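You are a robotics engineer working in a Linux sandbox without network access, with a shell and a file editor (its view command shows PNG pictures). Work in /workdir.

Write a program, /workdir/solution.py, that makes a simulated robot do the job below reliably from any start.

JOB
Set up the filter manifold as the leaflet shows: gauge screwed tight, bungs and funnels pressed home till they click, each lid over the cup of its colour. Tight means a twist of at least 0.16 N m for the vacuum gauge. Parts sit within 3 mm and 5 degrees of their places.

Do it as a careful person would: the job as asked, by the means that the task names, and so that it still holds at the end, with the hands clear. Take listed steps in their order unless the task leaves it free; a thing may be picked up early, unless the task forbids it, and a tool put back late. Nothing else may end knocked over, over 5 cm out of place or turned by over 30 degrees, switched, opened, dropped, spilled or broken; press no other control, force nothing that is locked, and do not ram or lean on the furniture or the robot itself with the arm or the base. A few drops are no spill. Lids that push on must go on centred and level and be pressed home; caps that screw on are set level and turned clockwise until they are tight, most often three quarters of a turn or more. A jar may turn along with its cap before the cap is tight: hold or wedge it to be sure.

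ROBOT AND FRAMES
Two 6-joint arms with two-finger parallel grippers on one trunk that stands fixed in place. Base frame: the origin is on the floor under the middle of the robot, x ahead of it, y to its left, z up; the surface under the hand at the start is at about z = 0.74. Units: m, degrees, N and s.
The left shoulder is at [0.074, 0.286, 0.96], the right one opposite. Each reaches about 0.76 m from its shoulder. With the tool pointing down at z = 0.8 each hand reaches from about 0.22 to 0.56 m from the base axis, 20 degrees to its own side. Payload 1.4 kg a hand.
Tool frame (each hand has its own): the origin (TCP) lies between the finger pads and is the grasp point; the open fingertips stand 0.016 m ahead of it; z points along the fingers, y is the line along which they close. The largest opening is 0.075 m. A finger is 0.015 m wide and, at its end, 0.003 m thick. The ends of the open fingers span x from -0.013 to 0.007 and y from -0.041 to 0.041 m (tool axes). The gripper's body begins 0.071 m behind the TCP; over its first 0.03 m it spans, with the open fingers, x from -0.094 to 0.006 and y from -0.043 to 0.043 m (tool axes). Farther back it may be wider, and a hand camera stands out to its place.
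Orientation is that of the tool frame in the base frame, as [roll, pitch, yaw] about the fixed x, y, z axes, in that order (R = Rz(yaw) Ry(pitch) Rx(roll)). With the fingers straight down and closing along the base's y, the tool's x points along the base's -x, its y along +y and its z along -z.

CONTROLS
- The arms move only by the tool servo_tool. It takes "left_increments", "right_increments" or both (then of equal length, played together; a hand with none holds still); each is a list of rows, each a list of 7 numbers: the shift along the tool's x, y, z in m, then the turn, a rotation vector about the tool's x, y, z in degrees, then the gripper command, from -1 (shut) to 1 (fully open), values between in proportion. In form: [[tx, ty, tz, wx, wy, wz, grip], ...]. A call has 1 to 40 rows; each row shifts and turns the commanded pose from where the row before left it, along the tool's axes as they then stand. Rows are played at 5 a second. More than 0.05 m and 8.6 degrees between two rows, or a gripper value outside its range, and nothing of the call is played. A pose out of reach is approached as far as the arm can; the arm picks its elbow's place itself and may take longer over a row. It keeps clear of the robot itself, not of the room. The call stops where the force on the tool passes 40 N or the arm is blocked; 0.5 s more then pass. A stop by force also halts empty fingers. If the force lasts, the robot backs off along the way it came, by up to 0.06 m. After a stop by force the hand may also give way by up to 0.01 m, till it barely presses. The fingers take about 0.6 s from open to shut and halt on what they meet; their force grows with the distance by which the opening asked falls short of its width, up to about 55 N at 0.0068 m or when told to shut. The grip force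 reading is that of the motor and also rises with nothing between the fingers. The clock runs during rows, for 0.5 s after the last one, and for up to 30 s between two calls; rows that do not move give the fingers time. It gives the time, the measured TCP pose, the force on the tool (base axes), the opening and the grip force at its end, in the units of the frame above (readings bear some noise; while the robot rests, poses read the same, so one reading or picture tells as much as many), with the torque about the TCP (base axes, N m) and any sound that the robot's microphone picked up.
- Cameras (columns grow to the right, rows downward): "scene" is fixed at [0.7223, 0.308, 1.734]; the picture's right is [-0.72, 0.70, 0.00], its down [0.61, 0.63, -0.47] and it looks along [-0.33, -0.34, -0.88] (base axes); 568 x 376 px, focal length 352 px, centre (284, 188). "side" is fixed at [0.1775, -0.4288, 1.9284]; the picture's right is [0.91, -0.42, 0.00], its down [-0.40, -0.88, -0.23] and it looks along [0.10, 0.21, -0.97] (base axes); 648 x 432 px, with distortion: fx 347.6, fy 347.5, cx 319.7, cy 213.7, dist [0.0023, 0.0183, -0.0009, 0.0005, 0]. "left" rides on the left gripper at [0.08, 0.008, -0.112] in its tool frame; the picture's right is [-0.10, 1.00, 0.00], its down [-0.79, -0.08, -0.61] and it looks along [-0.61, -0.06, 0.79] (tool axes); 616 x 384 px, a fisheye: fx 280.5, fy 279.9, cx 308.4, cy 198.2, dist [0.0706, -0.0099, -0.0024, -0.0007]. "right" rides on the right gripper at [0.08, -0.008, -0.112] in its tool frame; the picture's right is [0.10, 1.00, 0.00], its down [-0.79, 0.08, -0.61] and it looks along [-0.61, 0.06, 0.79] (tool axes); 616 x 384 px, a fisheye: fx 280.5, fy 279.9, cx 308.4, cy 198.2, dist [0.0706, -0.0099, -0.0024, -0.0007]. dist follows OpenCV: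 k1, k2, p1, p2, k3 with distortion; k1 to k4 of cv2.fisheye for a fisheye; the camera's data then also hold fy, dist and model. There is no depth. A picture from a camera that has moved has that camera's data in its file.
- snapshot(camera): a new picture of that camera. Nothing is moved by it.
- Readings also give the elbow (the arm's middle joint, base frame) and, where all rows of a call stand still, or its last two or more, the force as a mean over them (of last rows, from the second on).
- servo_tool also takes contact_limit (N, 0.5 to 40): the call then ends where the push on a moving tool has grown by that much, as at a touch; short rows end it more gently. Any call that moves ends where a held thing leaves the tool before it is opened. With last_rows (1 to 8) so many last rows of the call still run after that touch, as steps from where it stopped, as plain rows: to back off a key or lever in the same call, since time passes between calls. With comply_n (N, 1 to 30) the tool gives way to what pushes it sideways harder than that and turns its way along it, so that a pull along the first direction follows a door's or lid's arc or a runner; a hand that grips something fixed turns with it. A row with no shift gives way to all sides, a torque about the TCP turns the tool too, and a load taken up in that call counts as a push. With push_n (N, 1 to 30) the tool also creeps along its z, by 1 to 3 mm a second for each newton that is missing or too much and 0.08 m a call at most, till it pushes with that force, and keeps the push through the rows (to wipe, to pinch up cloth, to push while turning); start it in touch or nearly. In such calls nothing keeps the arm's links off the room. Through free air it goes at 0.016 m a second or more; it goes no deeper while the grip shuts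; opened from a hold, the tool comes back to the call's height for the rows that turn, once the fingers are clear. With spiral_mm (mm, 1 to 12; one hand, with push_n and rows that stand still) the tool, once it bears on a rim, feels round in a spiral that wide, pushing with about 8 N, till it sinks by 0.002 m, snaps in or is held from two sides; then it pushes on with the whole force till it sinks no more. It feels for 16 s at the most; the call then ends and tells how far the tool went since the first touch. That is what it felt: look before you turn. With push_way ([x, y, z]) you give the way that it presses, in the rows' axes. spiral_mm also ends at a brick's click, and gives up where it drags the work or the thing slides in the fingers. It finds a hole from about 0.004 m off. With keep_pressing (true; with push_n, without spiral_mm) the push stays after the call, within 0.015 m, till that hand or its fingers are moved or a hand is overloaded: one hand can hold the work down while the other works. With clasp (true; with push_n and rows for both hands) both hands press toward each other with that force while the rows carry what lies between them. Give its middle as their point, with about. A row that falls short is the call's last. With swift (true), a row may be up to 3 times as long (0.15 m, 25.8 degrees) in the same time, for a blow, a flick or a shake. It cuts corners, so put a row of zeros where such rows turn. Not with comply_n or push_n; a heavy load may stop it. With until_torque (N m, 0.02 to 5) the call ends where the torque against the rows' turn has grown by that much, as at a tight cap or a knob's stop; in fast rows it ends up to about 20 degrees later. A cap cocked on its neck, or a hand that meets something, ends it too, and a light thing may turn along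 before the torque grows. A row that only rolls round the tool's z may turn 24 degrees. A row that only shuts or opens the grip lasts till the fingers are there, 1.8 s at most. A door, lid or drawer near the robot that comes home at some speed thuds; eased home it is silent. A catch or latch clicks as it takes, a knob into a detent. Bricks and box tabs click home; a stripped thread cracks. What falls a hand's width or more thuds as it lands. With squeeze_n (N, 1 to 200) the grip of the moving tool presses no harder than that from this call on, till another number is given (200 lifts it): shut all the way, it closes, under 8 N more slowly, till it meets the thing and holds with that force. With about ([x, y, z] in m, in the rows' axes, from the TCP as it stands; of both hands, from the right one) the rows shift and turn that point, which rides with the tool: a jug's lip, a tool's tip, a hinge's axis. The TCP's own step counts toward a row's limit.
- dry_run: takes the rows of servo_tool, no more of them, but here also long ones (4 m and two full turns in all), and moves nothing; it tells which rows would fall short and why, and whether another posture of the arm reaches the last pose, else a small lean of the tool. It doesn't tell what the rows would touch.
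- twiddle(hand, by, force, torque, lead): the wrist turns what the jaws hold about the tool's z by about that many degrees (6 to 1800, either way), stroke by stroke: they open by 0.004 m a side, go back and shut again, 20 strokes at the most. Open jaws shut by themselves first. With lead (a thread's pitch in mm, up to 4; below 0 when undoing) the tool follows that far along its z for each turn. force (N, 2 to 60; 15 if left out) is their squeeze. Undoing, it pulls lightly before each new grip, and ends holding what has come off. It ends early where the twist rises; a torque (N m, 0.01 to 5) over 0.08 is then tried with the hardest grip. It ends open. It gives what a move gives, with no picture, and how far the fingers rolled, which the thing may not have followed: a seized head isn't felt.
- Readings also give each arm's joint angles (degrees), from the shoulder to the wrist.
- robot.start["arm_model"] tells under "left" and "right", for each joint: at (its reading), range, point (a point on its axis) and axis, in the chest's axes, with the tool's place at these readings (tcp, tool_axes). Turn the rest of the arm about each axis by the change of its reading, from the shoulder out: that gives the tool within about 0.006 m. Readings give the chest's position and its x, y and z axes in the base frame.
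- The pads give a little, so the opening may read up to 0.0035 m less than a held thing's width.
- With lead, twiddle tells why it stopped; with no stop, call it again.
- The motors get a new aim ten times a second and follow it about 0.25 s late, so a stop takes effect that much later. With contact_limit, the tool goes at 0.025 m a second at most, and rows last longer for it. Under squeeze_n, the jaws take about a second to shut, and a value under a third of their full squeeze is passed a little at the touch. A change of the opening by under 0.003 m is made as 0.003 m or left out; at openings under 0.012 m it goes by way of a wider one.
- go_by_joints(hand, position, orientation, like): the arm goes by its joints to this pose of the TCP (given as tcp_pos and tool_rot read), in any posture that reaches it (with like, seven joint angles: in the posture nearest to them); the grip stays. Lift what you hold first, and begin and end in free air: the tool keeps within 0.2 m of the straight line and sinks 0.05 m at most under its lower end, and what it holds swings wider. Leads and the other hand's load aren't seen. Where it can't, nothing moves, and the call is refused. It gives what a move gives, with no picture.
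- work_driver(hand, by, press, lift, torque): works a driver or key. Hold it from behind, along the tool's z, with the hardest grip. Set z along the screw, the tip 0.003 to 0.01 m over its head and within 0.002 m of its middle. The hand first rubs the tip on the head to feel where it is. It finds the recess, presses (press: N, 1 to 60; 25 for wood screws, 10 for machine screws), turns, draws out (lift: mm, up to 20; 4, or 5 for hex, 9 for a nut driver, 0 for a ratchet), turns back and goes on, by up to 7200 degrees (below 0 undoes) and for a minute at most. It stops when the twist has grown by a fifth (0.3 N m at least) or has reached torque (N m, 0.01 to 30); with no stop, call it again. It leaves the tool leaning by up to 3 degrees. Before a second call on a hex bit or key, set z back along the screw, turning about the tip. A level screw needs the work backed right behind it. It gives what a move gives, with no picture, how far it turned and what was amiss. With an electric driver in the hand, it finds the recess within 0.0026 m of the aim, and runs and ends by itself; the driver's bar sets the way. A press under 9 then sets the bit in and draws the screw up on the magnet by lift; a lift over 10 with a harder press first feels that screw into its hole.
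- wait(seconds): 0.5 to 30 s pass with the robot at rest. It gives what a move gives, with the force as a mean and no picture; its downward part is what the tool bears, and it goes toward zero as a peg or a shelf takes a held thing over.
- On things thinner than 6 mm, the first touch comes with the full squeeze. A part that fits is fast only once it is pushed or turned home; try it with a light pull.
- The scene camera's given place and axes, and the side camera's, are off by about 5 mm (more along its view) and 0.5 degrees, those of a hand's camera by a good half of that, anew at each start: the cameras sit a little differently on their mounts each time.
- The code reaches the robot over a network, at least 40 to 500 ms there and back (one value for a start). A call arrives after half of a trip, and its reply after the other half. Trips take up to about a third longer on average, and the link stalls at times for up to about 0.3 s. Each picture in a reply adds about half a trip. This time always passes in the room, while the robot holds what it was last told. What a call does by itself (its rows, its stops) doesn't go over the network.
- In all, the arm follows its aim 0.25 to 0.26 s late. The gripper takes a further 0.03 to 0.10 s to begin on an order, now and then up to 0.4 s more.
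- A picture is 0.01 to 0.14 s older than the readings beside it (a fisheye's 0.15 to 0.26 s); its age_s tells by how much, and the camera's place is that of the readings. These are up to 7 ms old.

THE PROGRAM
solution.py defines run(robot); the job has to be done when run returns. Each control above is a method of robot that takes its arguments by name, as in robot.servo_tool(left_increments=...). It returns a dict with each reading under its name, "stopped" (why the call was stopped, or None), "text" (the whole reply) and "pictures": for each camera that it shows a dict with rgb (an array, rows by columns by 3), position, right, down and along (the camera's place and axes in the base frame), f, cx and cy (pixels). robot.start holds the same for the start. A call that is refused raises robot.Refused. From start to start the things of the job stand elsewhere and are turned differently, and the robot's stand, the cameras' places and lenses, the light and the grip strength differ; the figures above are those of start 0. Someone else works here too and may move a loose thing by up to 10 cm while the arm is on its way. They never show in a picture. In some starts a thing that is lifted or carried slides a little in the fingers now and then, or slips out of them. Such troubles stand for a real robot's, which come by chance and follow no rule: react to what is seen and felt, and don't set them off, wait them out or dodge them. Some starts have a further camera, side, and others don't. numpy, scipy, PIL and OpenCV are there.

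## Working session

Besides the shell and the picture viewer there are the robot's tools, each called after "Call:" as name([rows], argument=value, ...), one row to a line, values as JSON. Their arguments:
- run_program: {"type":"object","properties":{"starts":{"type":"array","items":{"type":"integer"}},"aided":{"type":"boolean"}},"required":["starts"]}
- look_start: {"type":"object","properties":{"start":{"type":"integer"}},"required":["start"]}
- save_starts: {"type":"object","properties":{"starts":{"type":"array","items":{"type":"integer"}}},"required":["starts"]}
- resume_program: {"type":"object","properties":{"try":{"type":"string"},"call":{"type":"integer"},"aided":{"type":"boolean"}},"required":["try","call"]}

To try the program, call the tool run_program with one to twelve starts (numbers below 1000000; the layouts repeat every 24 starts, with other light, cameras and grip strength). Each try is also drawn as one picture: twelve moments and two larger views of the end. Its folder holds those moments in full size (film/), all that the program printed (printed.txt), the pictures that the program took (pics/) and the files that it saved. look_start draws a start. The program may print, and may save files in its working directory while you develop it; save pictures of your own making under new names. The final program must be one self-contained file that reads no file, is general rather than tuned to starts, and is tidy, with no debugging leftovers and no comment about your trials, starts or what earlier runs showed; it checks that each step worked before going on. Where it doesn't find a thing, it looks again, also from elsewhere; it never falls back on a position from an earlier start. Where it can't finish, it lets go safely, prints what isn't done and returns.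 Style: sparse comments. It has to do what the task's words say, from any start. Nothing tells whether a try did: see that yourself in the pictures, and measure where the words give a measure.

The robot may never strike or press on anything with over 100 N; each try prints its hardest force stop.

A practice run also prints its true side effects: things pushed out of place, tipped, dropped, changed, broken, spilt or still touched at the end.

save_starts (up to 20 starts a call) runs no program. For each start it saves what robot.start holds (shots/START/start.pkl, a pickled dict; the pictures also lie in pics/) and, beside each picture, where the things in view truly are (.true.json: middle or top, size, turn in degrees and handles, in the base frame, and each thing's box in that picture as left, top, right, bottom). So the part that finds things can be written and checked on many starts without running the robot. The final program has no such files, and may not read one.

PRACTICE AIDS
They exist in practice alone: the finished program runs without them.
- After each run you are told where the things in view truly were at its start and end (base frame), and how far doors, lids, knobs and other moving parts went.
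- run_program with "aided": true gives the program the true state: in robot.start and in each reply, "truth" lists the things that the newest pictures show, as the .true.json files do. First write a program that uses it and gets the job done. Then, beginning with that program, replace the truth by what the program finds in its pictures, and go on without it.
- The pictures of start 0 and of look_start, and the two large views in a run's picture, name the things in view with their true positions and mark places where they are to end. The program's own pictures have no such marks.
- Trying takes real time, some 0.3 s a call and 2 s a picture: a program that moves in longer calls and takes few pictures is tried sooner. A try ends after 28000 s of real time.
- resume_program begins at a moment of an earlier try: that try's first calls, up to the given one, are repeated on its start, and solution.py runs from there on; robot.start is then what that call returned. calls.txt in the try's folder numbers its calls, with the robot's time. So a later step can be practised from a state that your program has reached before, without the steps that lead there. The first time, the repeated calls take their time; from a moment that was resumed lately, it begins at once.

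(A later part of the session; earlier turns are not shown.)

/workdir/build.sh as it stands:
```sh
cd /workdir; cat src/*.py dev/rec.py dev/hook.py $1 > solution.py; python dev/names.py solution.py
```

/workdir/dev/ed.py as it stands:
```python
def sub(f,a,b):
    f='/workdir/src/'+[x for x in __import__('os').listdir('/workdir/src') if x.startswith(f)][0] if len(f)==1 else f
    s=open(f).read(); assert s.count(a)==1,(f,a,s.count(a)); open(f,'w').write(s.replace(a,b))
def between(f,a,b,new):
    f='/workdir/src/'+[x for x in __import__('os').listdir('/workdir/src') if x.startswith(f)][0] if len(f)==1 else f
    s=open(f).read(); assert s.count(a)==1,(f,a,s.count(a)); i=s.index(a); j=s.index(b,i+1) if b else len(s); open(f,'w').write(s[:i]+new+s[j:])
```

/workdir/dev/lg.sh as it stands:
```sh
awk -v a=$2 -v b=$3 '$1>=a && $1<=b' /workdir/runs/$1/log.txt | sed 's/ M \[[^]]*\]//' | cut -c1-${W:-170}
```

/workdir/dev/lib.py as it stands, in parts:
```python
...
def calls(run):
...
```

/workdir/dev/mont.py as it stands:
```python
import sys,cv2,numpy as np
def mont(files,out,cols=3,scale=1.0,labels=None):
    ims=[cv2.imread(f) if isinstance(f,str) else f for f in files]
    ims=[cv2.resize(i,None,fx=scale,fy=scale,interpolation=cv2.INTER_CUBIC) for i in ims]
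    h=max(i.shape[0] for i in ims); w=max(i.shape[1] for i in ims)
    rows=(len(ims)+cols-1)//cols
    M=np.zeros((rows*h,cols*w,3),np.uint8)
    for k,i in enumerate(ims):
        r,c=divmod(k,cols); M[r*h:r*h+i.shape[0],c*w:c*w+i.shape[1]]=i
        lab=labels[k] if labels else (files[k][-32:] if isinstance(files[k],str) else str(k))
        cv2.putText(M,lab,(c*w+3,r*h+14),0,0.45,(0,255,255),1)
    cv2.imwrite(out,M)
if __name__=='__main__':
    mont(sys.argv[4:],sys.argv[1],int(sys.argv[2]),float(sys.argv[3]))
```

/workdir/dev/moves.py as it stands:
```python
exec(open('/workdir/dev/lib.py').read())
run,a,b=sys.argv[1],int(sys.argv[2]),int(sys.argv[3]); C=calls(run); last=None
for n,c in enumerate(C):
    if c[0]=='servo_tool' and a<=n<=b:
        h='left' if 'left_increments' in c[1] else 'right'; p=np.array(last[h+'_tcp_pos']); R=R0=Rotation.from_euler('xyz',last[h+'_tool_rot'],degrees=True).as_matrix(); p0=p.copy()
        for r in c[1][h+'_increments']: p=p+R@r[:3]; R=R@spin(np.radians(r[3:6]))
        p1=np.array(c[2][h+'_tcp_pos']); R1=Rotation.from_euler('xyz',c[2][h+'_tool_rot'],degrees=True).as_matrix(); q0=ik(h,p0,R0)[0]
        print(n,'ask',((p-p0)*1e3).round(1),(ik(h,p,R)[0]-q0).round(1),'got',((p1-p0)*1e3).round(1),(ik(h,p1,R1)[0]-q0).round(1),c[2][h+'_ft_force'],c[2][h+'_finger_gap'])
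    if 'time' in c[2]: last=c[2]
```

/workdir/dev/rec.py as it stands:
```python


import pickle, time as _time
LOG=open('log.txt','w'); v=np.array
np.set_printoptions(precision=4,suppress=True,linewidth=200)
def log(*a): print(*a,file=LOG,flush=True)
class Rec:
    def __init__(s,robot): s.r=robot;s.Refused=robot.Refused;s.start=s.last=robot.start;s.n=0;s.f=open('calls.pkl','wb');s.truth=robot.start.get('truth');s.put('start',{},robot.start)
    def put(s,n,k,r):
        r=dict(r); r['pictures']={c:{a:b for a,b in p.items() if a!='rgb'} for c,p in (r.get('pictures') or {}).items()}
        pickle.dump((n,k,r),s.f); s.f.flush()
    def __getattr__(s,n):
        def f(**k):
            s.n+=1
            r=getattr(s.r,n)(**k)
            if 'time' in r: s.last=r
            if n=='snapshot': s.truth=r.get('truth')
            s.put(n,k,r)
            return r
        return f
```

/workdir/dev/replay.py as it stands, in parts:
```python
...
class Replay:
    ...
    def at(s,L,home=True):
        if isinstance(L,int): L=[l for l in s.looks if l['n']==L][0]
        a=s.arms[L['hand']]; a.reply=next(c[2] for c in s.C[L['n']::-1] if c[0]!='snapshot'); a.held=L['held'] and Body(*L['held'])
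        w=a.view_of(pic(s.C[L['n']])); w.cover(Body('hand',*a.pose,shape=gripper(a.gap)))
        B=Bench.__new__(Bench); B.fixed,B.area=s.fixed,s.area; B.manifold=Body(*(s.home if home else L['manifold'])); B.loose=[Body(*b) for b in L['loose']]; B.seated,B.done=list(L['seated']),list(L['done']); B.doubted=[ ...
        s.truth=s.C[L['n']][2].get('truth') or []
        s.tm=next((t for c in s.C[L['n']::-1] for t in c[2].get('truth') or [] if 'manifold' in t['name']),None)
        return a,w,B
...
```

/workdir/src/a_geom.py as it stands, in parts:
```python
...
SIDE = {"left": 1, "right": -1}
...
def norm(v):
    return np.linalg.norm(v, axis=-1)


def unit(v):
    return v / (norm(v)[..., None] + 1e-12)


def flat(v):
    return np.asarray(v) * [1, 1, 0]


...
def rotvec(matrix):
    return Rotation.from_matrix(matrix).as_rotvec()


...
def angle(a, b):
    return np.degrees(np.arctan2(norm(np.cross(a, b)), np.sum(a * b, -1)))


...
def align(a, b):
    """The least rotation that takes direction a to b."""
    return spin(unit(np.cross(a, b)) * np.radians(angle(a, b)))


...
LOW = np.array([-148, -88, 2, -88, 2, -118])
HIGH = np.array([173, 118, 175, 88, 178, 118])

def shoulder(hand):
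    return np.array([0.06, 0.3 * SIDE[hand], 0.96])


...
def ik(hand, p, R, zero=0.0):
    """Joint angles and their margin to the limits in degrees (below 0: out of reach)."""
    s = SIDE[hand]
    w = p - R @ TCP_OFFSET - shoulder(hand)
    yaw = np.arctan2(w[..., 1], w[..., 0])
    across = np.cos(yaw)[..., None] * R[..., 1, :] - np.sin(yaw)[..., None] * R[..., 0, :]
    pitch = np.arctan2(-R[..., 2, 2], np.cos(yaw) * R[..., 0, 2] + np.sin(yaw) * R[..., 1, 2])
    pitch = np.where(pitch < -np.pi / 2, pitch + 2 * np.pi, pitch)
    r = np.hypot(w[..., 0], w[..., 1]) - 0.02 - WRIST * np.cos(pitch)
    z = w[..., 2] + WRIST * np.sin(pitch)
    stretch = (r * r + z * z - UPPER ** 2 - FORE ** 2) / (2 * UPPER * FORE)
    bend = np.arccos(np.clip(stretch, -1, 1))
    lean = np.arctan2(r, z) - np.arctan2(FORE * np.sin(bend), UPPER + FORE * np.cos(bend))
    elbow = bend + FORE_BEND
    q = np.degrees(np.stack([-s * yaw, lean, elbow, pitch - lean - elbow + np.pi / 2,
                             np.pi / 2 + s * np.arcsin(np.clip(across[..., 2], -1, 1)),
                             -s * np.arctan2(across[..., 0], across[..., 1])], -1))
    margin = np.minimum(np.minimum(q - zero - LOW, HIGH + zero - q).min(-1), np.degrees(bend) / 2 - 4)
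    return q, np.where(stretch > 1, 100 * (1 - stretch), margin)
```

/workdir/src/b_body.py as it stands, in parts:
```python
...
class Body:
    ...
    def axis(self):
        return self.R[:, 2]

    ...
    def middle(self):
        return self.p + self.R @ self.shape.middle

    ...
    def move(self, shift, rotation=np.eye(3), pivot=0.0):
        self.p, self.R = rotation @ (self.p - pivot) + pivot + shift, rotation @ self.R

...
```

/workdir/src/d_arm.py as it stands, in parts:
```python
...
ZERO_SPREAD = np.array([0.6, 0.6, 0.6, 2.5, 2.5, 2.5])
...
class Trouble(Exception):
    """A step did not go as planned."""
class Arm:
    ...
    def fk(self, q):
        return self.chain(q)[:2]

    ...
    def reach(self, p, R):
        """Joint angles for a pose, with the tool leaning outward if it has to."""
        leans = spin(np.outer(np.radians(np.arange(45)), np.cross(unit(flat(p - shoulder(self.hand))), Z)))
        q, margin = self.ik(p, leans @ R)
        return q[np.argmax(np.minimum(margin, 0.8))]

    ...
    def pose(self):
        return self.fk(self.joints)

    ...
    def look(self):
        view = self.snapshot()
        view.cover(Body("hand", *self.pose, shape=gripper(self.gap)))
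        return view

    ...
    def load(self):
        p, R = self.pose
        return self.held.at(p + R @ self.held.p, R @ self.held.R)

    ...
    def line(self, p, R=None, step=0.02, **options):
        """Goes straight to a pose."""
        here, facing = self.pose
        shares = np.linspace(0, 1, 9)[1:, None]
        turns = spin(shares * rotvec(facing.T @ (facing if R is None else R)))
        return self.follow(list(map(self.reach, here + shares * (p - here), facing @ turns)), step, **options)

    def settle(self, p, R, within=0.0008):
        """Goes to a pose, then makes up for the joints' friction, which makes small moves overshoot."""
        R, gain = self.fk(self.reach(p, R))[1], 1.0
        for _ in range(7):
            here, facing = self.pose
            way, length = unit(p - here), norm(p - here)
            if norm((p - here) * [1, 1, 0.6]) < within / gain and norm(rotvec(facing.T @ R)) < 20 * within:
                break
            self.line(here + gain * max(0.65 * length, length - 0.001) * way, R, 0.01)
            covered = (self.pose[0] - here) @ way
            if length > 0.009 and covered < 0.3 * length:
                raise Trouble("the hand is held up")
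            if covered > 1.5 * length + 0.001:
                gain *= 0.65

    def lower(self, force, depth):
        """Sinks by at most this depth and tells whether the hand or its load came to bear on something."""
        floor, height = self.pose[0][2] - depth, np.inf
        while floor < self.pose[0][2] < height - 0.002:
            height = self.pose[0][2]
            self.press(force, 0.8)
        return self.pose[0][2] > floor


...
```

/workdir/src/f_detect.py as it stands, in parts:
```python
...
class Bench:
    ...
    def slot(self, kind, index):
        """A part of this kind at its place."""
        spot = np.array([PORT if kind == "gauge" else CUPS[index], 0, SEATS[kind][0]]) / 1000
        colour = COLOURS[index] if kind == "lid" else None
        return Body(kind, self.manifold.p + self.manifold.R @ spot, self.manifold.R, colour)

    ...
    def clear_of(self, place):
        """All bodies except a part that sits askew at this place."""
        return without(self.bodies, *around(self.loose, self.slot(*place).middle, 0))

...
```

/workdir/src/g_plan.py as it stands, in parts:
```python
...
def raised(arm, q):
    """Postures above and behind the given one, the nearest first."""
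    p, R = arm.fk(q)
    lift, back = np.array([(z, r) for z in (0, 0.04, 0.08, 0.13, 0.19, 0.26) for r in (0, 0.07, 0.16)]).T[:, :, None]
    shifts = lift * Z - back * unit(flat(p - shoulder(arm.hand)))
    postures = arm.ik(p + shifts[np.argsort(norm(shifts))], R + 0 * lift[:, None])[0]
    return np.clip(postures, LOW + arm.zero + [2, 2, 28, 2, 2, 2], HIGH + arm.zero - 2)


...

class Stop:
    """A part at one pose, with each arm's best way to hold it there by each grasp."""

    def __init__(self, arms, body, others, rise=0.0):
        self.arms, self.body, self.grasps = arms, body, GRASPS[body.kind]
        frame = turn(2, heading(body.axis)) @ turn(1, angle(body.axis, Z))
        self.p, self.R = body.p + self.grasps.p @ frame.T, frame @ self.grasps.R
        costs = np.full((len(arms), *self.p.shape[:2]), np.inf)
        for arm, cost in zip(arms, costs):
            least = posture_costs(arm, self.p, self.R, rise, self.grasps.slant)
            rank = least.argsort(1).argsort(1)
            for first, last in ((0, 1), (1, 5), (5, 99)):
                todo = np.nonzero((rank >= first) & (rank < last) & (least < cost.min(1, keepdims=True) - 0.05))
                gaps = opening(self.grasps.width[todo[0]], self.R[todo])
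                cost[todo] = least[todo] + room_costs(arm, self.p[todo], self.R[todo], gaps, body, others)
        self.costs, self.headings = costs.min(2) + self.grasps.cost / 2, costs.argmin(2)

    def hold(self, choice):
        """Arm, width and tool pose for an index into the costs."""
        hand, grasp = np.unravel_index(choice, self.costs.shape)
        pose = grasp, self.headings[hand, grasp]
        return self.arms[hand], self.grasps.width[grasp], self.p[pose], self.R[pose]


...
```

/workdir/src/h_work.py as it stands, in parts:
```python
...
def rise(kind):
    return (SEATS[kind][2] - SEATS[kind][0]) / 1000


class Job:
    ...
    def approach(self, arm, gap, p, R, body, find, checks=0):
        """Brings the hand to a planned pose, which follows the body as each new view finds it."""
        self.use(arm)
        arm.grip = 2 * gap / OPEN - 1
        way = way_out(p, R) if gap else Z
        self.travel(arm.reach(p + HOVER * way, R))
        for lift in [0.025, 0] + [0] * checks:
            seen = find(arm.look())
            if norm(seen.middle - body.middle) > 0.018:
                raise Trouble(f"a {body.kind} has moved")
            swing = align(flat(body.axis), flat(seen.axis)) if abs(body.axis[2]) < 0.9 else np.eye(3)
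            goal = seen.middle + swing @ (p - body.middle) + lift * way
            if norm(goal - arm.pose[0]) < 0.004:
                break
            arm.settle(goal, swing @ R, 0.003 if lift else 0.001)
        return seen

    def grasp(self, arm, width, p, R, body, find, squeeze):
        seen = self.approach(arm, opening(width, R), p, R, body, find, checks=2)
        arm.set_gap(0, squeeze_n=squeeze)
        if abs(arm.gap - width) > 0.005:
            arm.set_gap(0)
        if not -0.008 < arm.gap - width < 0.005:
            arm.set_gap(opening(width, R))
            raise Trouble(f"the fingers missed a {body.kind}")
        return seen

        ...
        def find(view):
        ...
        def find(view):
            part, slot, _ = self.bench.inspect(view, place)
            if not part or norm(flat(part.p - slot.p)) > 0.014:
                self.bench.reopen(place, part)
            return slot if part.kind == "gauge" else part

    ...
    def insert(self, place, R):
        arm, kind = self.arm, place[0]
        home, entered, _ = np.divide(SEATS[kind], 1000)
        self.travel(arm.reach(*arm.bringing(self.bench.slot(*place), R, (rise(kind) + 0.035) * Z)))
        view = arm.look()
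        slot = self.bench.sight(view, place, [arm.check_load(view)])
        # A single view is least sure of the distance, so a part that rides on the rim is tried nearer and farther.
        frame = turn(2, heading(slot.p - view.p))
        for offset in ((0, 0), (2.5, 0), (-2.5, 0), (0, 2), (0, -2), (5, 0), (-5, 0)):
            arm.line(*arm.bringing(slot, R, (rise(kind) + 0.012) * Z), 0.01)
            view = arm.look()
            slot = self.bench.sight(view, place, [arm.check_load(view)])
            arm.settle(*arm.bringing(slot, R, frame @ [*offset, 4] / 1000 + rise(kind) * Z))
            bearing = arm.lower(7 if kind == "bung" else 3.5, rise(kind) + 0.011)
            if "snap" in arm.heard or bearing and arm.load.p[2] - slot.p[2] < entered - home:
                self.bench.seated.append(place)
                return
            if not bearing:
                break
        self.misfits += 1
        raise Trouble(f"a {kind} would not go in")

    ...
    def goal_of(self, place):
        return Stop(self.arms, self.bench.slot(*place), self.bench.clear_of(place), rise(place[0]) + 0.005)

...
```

```bash
cd /workdir/dev && export OMP_NUM_THREADS=1 OPENBLAS_NUM_THREADS=1; cat > t8.py <<'E'
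from replay import *
import re
out=[]
for run in sorted(os.path.basename(x) for x in glob.glob('/workdir/runs/028_*')+glob.glob('/workdir/runs/026_start[259]')):
    P=Replay(run); log=open(f'/workdir/runs/{run}/log.txt').read().splitlines(); seen=set()
    for L in P.looks:
        if L['by']=='insert' and L['task'][0] not in seen:
            seen.add(L['task'][0]); p,R=L['pose']
            if angle(R[:,2],-Z)<58: continue
            a,w,B=P.at(L,home=False); sl=B.slot(*L['task'][3]); v=(sl.p-.015*Z-w.p)@w.R
            ls=[l for l in log if l.split()[0].isdigit() and L['n']<=int(l.split()[0])<=L['n']+2 and ('sight' in l or 'TROUBLE' in l)]
            tries=sum(1 for K in P.looks if K['by']=='insert' and K['task'][0]==L['task'][0])
            out.append((np.degrees(np.arctan2(-v[1],v[2])),run[9:],L['n'],sl.kind[:3],int(angle(R[:,2],-Z)),tries,[l[l.index(' q ')+3:].replace(' tilt','') if 'sight' in l else 'FAIL' for l in ls]))
for o in sorted(out): print('%.0f'%o[0],*o[1:])
E
python t8.py;  W=200 sh lg.sh 028_start68 585 603 | grep -v REACH;  W=200 sh lg.sh 028_start68 655 668 | cut -c1-190
```

```text
-10 9 465 fun 77 2 ['0.70 ERR 1.1 -1.0 -0.1 1', '0.69 ERR 1.0 -1.5 -0.3 0']
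-10 5 506 fun 65 2 ['0.80 ERR 3.1 -0.8 -1.7 1', '0.84 ERR 2.5 -0.4 -2.0 0']
-7 63 499 fun 58 2 ['0.82 ERR 0.7 -1.2 -1.2 2', '0.82 ERR 0.7 -0.4 -1.0 0']
39 70 495 fun 70 2 ['0.66 ERR -0.1 0.5 0.4 1', '0.61 ERR -2.2 0.1 -0.1 0']
42 68 431 fun 64 2 ['0.57 ERR 1.0 -0.1 -0.8 1', '0.55 ERR -1.2 0.4 -0.6 1']
42 59 403 fun 76 2 ['0.40 ERR -3.1 -1.5 0.9 2', '0.41 ERR 0.2 -0.0 -0.3 0']
43 66 731 fun 78 2 ['0.58 ERR -0.5 0.2 0.4 0', '0.58 ERR -1.3 -0.2 -0.8 0']
43 62 412 fun 89 2 ['0.46 ERR 2.7 0.3 1.1 0', '0.36 ERR 0.8 0.7 0.2 0']
44 70 462 fun 64 2 ['0.57 ERR 0.9 0.7 0.2 1', '0.60 ERR 0.3 0.0 -0.7 0']
44 60 638 fun 71 2 ['0.56 ERR 1.5 -0.4 -0.6 0', '0.55 ERR -1.9 -0.1 0.1 0']
45 56 489 fun 88 2 ['0.71 ERR -0.7 -0.9 -0.8 1', '0.57 ERR 0.1 -0.4 -0.8 1']
46 5 239 sup 58 4 ['0.89 ERR 3.8 -0.4 0.4 2', '0.92 ERR 3.9 -0.6 0.9 1']
46 58 590 fun 91 4 ['0.51 ERR -4.1 -2.5 0.7 1', '0.42 ERR 1.1 0.4 -0.8 0']
47 68 464 fun 70 2 ['0.79 ERR 0.4 -0.6 -0.6 1', '0.72 ERR 0.2 0.2 -0.7 1']
47 9 399 fun 89 5 ['0.60 ERR -0.7 -0.7 0.0 0', '0.53 ERR 0.1 -0.1 -0.7 0']
47 68 401 fun 70 1 ['FAIL']
48 2 413 fun 65 2 ['0.77 ERR 1.2 -1.3 -1.6 1', '0.61 ERR -0.7 -0.5 0.8 1']
48 68 499 fun 70 3 ['0.83 ERR 0.5 0.6 -0.1 1', '0.73 ERR 0.2 -0.0 -0.9 0']
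48 59 515 fun 89 2 ['0.71 ERR 1.1 -0.1 0.8 1', '0.57 ERR 1.0 -0.5 0.3 1']
49 71 505 fun 82 1 ['FAIL']
49 71 548 fun 83 6 ['0.43 ERR -0.4 1.5 1.5 1', '0.45 ERR -4.7 2.2 0.0 0']
50 70 231 sup 83 2 ['0.82 ERR 1.5 0.9 2.3 1', '0.80 ERR 1.0 0.5 1.9 1']
51 63 538 fun 83 4 ['0.75 ERR 1.5 -0.4 0.2 1', '0.46 ERR 0.4 0.2 0.1 0']
51 60 605 fun 77 1 ['FAIL']
51 60 572 fun 76 1 ['FAIL']
52 58 484 fun 94 1 ['FAIL']
52 66 693 fun 82 2 ['0.56 ERR -0.9 0.8 -0.3 3', '0.56 ERR -0.2 -0.8 0.5 2']
53 60 675 fun 82 2 ['0.92 ERR -1.2 0.8 -0.7 2', '0.61 ERR -0.8 0.6 -0.0 2']
53 58 439 fun 95 1 ['FAIL']
54 9 498 fun 76 2 ['0.72 ERR 3.9 -1.4 3.0 1', '0.53 ERR 2.3 -0.6 0.9 1']
56 58 523 fun 95 1 ['FAIL']
57 58 558 fun 93 1 ['FAIL']
585 1026   inspect ('lid', 0) True 0.5 -0.0 -0.3 tilt 0.6 q 0.75 true ERR -0.4 0.3 0.5 tilt 0
585 1026 CARRY right green lid at 240.8 -66.0 754.0 tilt 0 pitch 0 roll -26 cost 0.0 -> ('lid', 1) pitch 0 roll 3 cost 0.0 grip (17.5, 13, 8, 0, 0) cpu 65
588 1037   refit lid 1.4 5.5 0.6 q 0.88
591 1041   refit lid -0.3 2.1 -0.3 q 0.90
593 1043   refit lid 0.0 -0.3 -1.0 q 0.86
594 1046   shut p 240.9 -58.1 769.0 F [-0.5, -3.1, 1.8] gap 16.8 
598 1052   sight -4.6 -1.6 2.6 q 0.78 ERR -0.9 0.9 -0.1 tilt 5
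600 1054   sight -0.7 1.7 2.7 q 0.79 ERR -0.9 -0.1 0.6 tilt 2
601 1056 TROUBLE the hand is held up p 418.9 -203.4 970.7 F [0.0, -0.5, -1.7] gap 16.8 
655 1143   press 3.5 p 430.5 -291.6 955.1 F [-0.2, 0.0, 0.7] gap 16.5  above -0.5
658 1146   inspect ('lid', 2) True 1.1 0.1 -0.7 tilt 0.5 q 0.98 true ERR -1.0 0.5 0.5 tilt 0
659 1149   REACH far as the arm can: row 5 (row 5: joint 4 at its end (1 is at the shoulder); short by 0.039 m and 7.0 degrees) [24. 35. 47. 83. 88. -5.]
660 1149   inspect ('lid', 0) True 1.1 0.5 0.1 tilt 0.8 q 0.93 true ERR 0.4 0.3 0.5 tilt 0
661 1151   REACH far as the arm can: row 2 (row 2: joint 4 at its end (1 is at the shoulder); short by 0.011 m and 3.0 degrees) [19. 32. 53. 83. 89. -2.]
662 1151   inspect ('lid', 1) True -0.2 -0.2 -0.0 tilt 0.1 q 0.99 true ERR -0.9 0.6 0.5 tilt 0
663 1153   REACH far as the arm can: row 2 (row 2: joint 4 at its end (1 is at the shoulder); short by 0.041 m and 7.0 degrees) [13. 31. 55. 84. 90. -2.]
664 1154   REACH  far as the arm can: row 1 (row 1: joint 4 at its end (1 is at the shoulder); short by 0.01 m and 2.0 degrees) [ 9. 29. 57. 84. 90. -1.]
665 1155   REACH far as the arm can: row 1 (row 1: joint 4 at its end (1 is at the shoulder); short by 0.012 m and 2.0 degrees) [ 7. 29. 58. 84. 90. -1.]
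665 1155 TROUBLE the arm fell short p 430.2 -258.8 1020.2 F [3.7, 0.4, 1.5] gap 30.6 
665 1155   withdraw p 430.2 -258.8 1020.2 F [3.7, 0.4, 1.5] gap 30.6 
667 1158   REACH far as the arm can: row 1 (row 1: joint 4 at its end (1 is at the shoulder); short by 0.007 m and 0.0 degrees) [ 7. 28. 58. 84. 90. -0.]
668 1161 DONE cpu 71 []
```

```bash
cd /workdir/dev && export OMP_NUM_THREADS=1 OPENBLAS_NUM_THREADS=1; cat > t9.py <<'E'
from lib import *
for run in sorted(glob.glob('/workdir/runs/02[68]_*')):
    K=pickle.load(open(run+'/cal.pkl','rb')); C=calls(os.path.basename(run)); out=[]
    for h,k in zip(SIDE,K):
        q=np.array([c[2][h+'_joint angles'][4] for c in C if h+'_joint angles' in c[2]]); r=[c[2][h+'_joint angles'][4] for c in C if h+'_increments' in c[1] and 'joint 4 at' in c[2]['text']]
        out.append('%s z4 %.1f range %.0f..%.0f at-end %s'%(h[0],(k[0][0]*ZERO_SPREAD)[3],q.min(),q.max(),np.percentile(r,[0,50,100]).round() if r else ''))
    print(run[-7:],*out)
print([(j['range']) for j in C[0][2]['arm_model']['right']['joints']] if isinstance(C[0][2]['arm_model']['right'],dict) and 'joints' in C[0][2]['arm_model']['right'] else C[0][2]['arm_model']['right'].keys())
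E
python t9.py; python moves.py 028_start68 596 602 | cut -c1-200
```

```text
start12 l z4 2.0 range -5..87 at-end  r z4 0.6 range -32..85 at-end 
start18 l z4 0.2 range -3..87 at-end  r z4 1.1 range -55..86 at-end 
start19 l z4 -1.3 range -3..80 at-end  r z4 0.8 range -38..87 at-end 
_start2 l z4 -2.4 range -30..87 at-end  r z4 2.9 range -5..86 at-end 
start21 l z4 -3.5 range -34..78 at-end  r z4 4.1 range -90..87 at-end [-89. -87. -86.]
start22 l z4 0.4 range -3..81 at-end  r z4 -1.3 range -89..88 at-end [-88. -88. -87.]
_start5 l z4 0.8 range -14..88 at-end  r z4 -0.9 range -72..88 at-end 
_start9 l z4 -0.8 range -73..79 at-end  r z4 -0.7 range -4..87 at-end 
start56 l z4 -2.7 range -36..86 at-end  r z4 -3.2 range -5..87 at-end 
start58 l z4 1.1 range -69..88 at-end  r z4 -0.4 range -5..88 at-end 
start59 l z4 0.2 range -30..80 at-end  r z4 -2.1 range -60..88 at-end 
start60 l z4 2.1 range -26..84 at-end  r z4 0.5 range -69..86 at-end 
start62 l z4 1.3 range -3..81 at-end  r z4 1.8 range -84..87 at-end 
start63 l z4 -0.7 range -2..81 at-end  r z4 0.2 range -81..88 at-end 
start66 l z4 0.2 range -3..78 at-end  r z4 1.1 range -74..87 at-end 
start68 l z4 -1.2 range -51..86 at-end  r z4 6.5 range -59..84 at-end [82. 82. 84.]
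start70 l z4 0.5 range -3..80 at-end  r z4 -1.5 range -87..88 at-end 
start71 l z4 1.4 range -49..86 at-end  r z4 3.0 range -67..87 at-end 
dict_keys(['at', 'range', 'point', 'axis', 'slides', 'tcp', 'tool_axes'])
596 ask [ 1.8  0.8 68.4] [-0.2 -8.8 -5.8 14.7  0.  -0.2] got [ 2.3  0.4 67.5] [-0.3 -8.8 -5.7 14.4 -0.  -0.2] [0.5, 0.3, -0.9] 0.0168
597 ask [ 206.7 -148.2  157.6] [-43.2  16.5 -62.1  44.9   0.5  29.1] got [ 221.3 -146.1  157.5] [-43.4  15.8 -61.3  40.7   0.3  28.6] [-2.0, -1.4, -2.3] 0.0168
599 ask [-20.3  -3.9 -20.9] [ 0.3 -1.4  7.5 -1.1  0.3  0.5] got [-28.9  -4.7 -21. ] [ 0.3 -1.7  8.2  0.3  0.   0.8] [2.3, 0.1, -0.4] 0.0168
601 ask [ 7.   2.  -7.2] [ 0.1 -0.3  1.9 -3.4  0.3 -0. ] got [-2.  -0.2 -6.2] [ 0.1  0.   1.5 -0.8  0.2  0.2] [0.0, -0.5, -1.7] 0.0168
602 ask [0. 0. 0.] [0. 0. 0. 0. 0. 0.] got [0. 0. 0.] [0. 0. 0. 0. 0. 0.] [0.9, -0.4, -1.7] 0.0168
```

```bash
cd /workdir/dev && export OMP_NUM_THREADS=1 OPENBLAS_NUM_THREADS=1; cat > e1.py <<'E'
from ed import *
sub('a','''def shoulder(hand):''','''def limits(zero):
    """The joints' range: both the true angles and their readings have to keep to it."""
    return LOW + np.maximum(zero, 0), HIGH + np.minimum(zero, 0)


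def shoulder(hand):''')
sub('a','''    margin = np.minimum(np.minimum(q - zero - LOW, HIGH + zero - q).min(-1), np.degrees(bend) / 2 - 4)''','''    low, high = limits(zero)
    margin = np.minimum(np.minimum(q - low, high - q).min(-1), np.degrees(bend) / 2 - 4)''')
sub('g','''    return np.clip(postures, LOW + arm.zero + [2, 2, 28, 2, 2, 2], HIGH + arm.zero - 2)''','''    low, high = limits(arm.zero)
    return np.clip(postures, low + [2, 2, 28, 2, 2, 2], high - 2)''')
between('d','    def settle(','    def lower','''    def ease(self):
        """Rises until the hand no longer bears on anything, and tells whether it had to."""
        rises = 0
        while self.reply[self.hand + "_ft_force"][2] > (4 if rises else 7) and rises < 5:
            self.line(self.pose[0] + 0.003 * Z)
            rises += 1
        return rises > 0

    def settle(self, p, R, within=0.0008):
        """Goes to a pose in spite of the joints' friction and overshoot; tells whether it touched down early."""
        R, gain, touched = self.fk(self.reach(p, R))[1], 1.0, False
        for _ in range(7):
            here, facing = self.pose
            way, length = unit(p - here), norm(p - here)
            if norm((p - here) * [1, 1, 0.6]) < within / gain and norm(rotvec(facing.T @ R)) < 20 * within:
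                break
            self.line(here + gain * max(0.65 * length, length - 0.001) * way, R, 0.01)
            covered = (self.pose[0] - here) @ way
            if self.ease():
                p, touched = flat(p) + max(p[2], self.pose[0][2] + 0.001) * Z, True
            elif length > 0.009 and covered < 0.3 * length:
                raise Trouble("the hand is held up")
            elif covered > 1.5 * length + 0.001:
                gain *= 0.65
        return touched

''')
between('h','        for lift in [0.025, 0] + [0] * checks:','    def grasp','''        lowest = 0.0
        for lift in [0.025, 0] + [0] * checks:
            view = arm.look()
            seen = find(view)
            ray = seen.middle - view.p
            seen.move(max(lowest - seen.middle[2], 0) * (Z - flat(ray) / max(-ray[2], norm(flat(ray)))))
            if norm(seen.middle - body.middle) > 0.018:
                raise Trouble(f"a {body.kind} has moved")
            swing = align(flat(body.axis), flat(seen.axis)) if abs(body.axis[2]) < 0.9 else np.eye(3)
            goal = seen.middle + swing @ (p - body.middle) + lift * way
            if norm(goal - arm.pose[0]) < 0.004:
                break
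            if arm.settle(goal, swing @ R, 0.003 if lift else 0.001):
                # The table was met early, so the body is nearer than it looked.
                lowest = min(arm.pose[0][2] - p[2], 0.009) + body.middle[2]
        return seen

''')
sub('g','''class Stop:
    """A part at one pose, with each arm's best way to hold it there by each grasp."""

    def __init__(self, arms, body, others, rise=0.0):''','''def view_costs(arm, p, R, point):
    """How far beyond the near edge of the hand's picture the point lies at each tool pose."""
    seen = (np.einsum("...i,...ij", point - p, R) - arm.mount[0]) @ arm.mount[1]
    return 0.3 * np.maximum(np.degrees(np.arctan2(-seen[..., 1], seen[..., 2])) - 35, 0)


class Stop:
    """A part at one pose, with each arm's best way to hold it there by each grasp."""

    def __init__(self, arms, body, others, rise=0.0, watched=()):''')
sub('g','''            rank = least''','''            least += sum(view_costs(arm, self.p, self.R, point) for point in watched)
            rank = least''')
sub('h','''        return Stop(self.arms, self.bench.slot(*place), self.bench.clear_of(place), rise(place[0]) + 0.005)''','''        slot = self.bench.slot(*place)
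        return Stop(self.arms, slot, self.bench.clear_of(place), rise(place[0]) + 0.005, [slot.p - 0.057 * Z])''')
E
python e1.py && sh ../build.sh && (python simplan.py 0 1 2 3 4 5 6 7 8 9 10 11 > o1.txt & python simplan.py 12 13 14 15 16 17 18 19 20 21 22 23 > o2.txt; wait; cat o1.txt o2.txt | sed "s/('.*//" | cut -c1-260)
```

```text
undefined: []
attrs? ['suppress']
unused: []
long: []
0 8s fun:r22>18_90=0.5 fun:l48>42_0=0.8
1 10s DRAG:dis:50 dis:r48>48=1.8 fun:l30>60=2.0 fun:r30>60=2.0 lid:l30>30_0=0.4
2 9s bun:r24>24=2.3 fun:l24>24_90=0.2 fun:r36>54=1.8 
3 4s
4 7s sup:r48>48=1.6 fun:r18>72=1.6 fun:r24>66=2.2 fun:r18>72=2.1
5 12s sup:r54>54=4.3 fun:l43>42_90=1.9 fun:r27>66=1.6 
6 13s fun:r18>18_90=0.4 fun:l32>30_90=0.6 fun:r24>66=2.2
7 7s fun:r43>48_0=1.7 fun:l25>84=3.1 fun:l30>60=2.0
8 4s fun:l13>84=2.8
9 9s fun:r17>78=2.9 fun:l13>84=2.6 fun:l6>6_90=0.2 fun:r42>48=1.9 lid:l36>36_0=0.5
10 6s fun:l25>84=3.3
11 7s fun:l49>48_90=2.1 fun:r30>60=1.9 fun:r42>48_0=0.9
12 14s sup:r66>8_58=6.6 DRAG:dis:47 DRAG:dis:50 fun:l22>72=2.4 fun:r38>60=2.6 lid:l18>18_0=0.1
13 5s fun:r24>66=2.0 fun:r22>72=2.2
14 5s fun:r17>78=2.8 fun:l42>48=1.5
15 4s sup:r48>48=1.5 fun:r17>78=2.5
16 6s fun:r30>60=1.9 fun:l30>60=2.0 fun:r43>48_0=1.3
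17 9s DRAG:dis:50 fun:l24>66=2.1 fun:l12>78=2.4
18 12s sup:r66>13_58=6.6 sup:r54>54=3.7 dis:r48>48=1.7 fun:l48>42_0=1.0 fun:r17>78=2.7 lid:l30>30_0=0.4
19 8s sup:r60>60=3.6 dis:r42>42=2.1 fun:l33>24_90=1.3
20 6s dis:r48>48=1.6 fun:l24>66=2.0 fun:r24>66=2.0 fun:r18>72=2.3 lid:l36>36_0=0.7
21 8s sup:r20>20_58=0.2 fun:r32>60=2.8 fun:l13>84=2.8 fun:r52>42=2.0
22 13s sup:r34>32_58=0.5 DRAG:dis:31 DRAG:dis:80 fun:r6>84=2.0
23 5s sup:r48>48=1.5 dis:r42>42=2.1 fun:l12>78=2.3 lid:l24>24_0=0.2
```

```bash
cd /workdir/dev && cat > e1.py <<'E'
from ed import *
sub('g','return 0.3 * np.maximum(np.degrees(np.arctan2(-seen','return 0.4 * np.maximum(np.degrees(np.arctan2(-seen')
sub('h','(rise(kind) + 0.035) * Z','(rise(kind) + 0.028) * Z')
E
python e1.py; sh ../build.sh
```

```text
undefined: []
attrs? ['suppress']
unused: []
long: []
```

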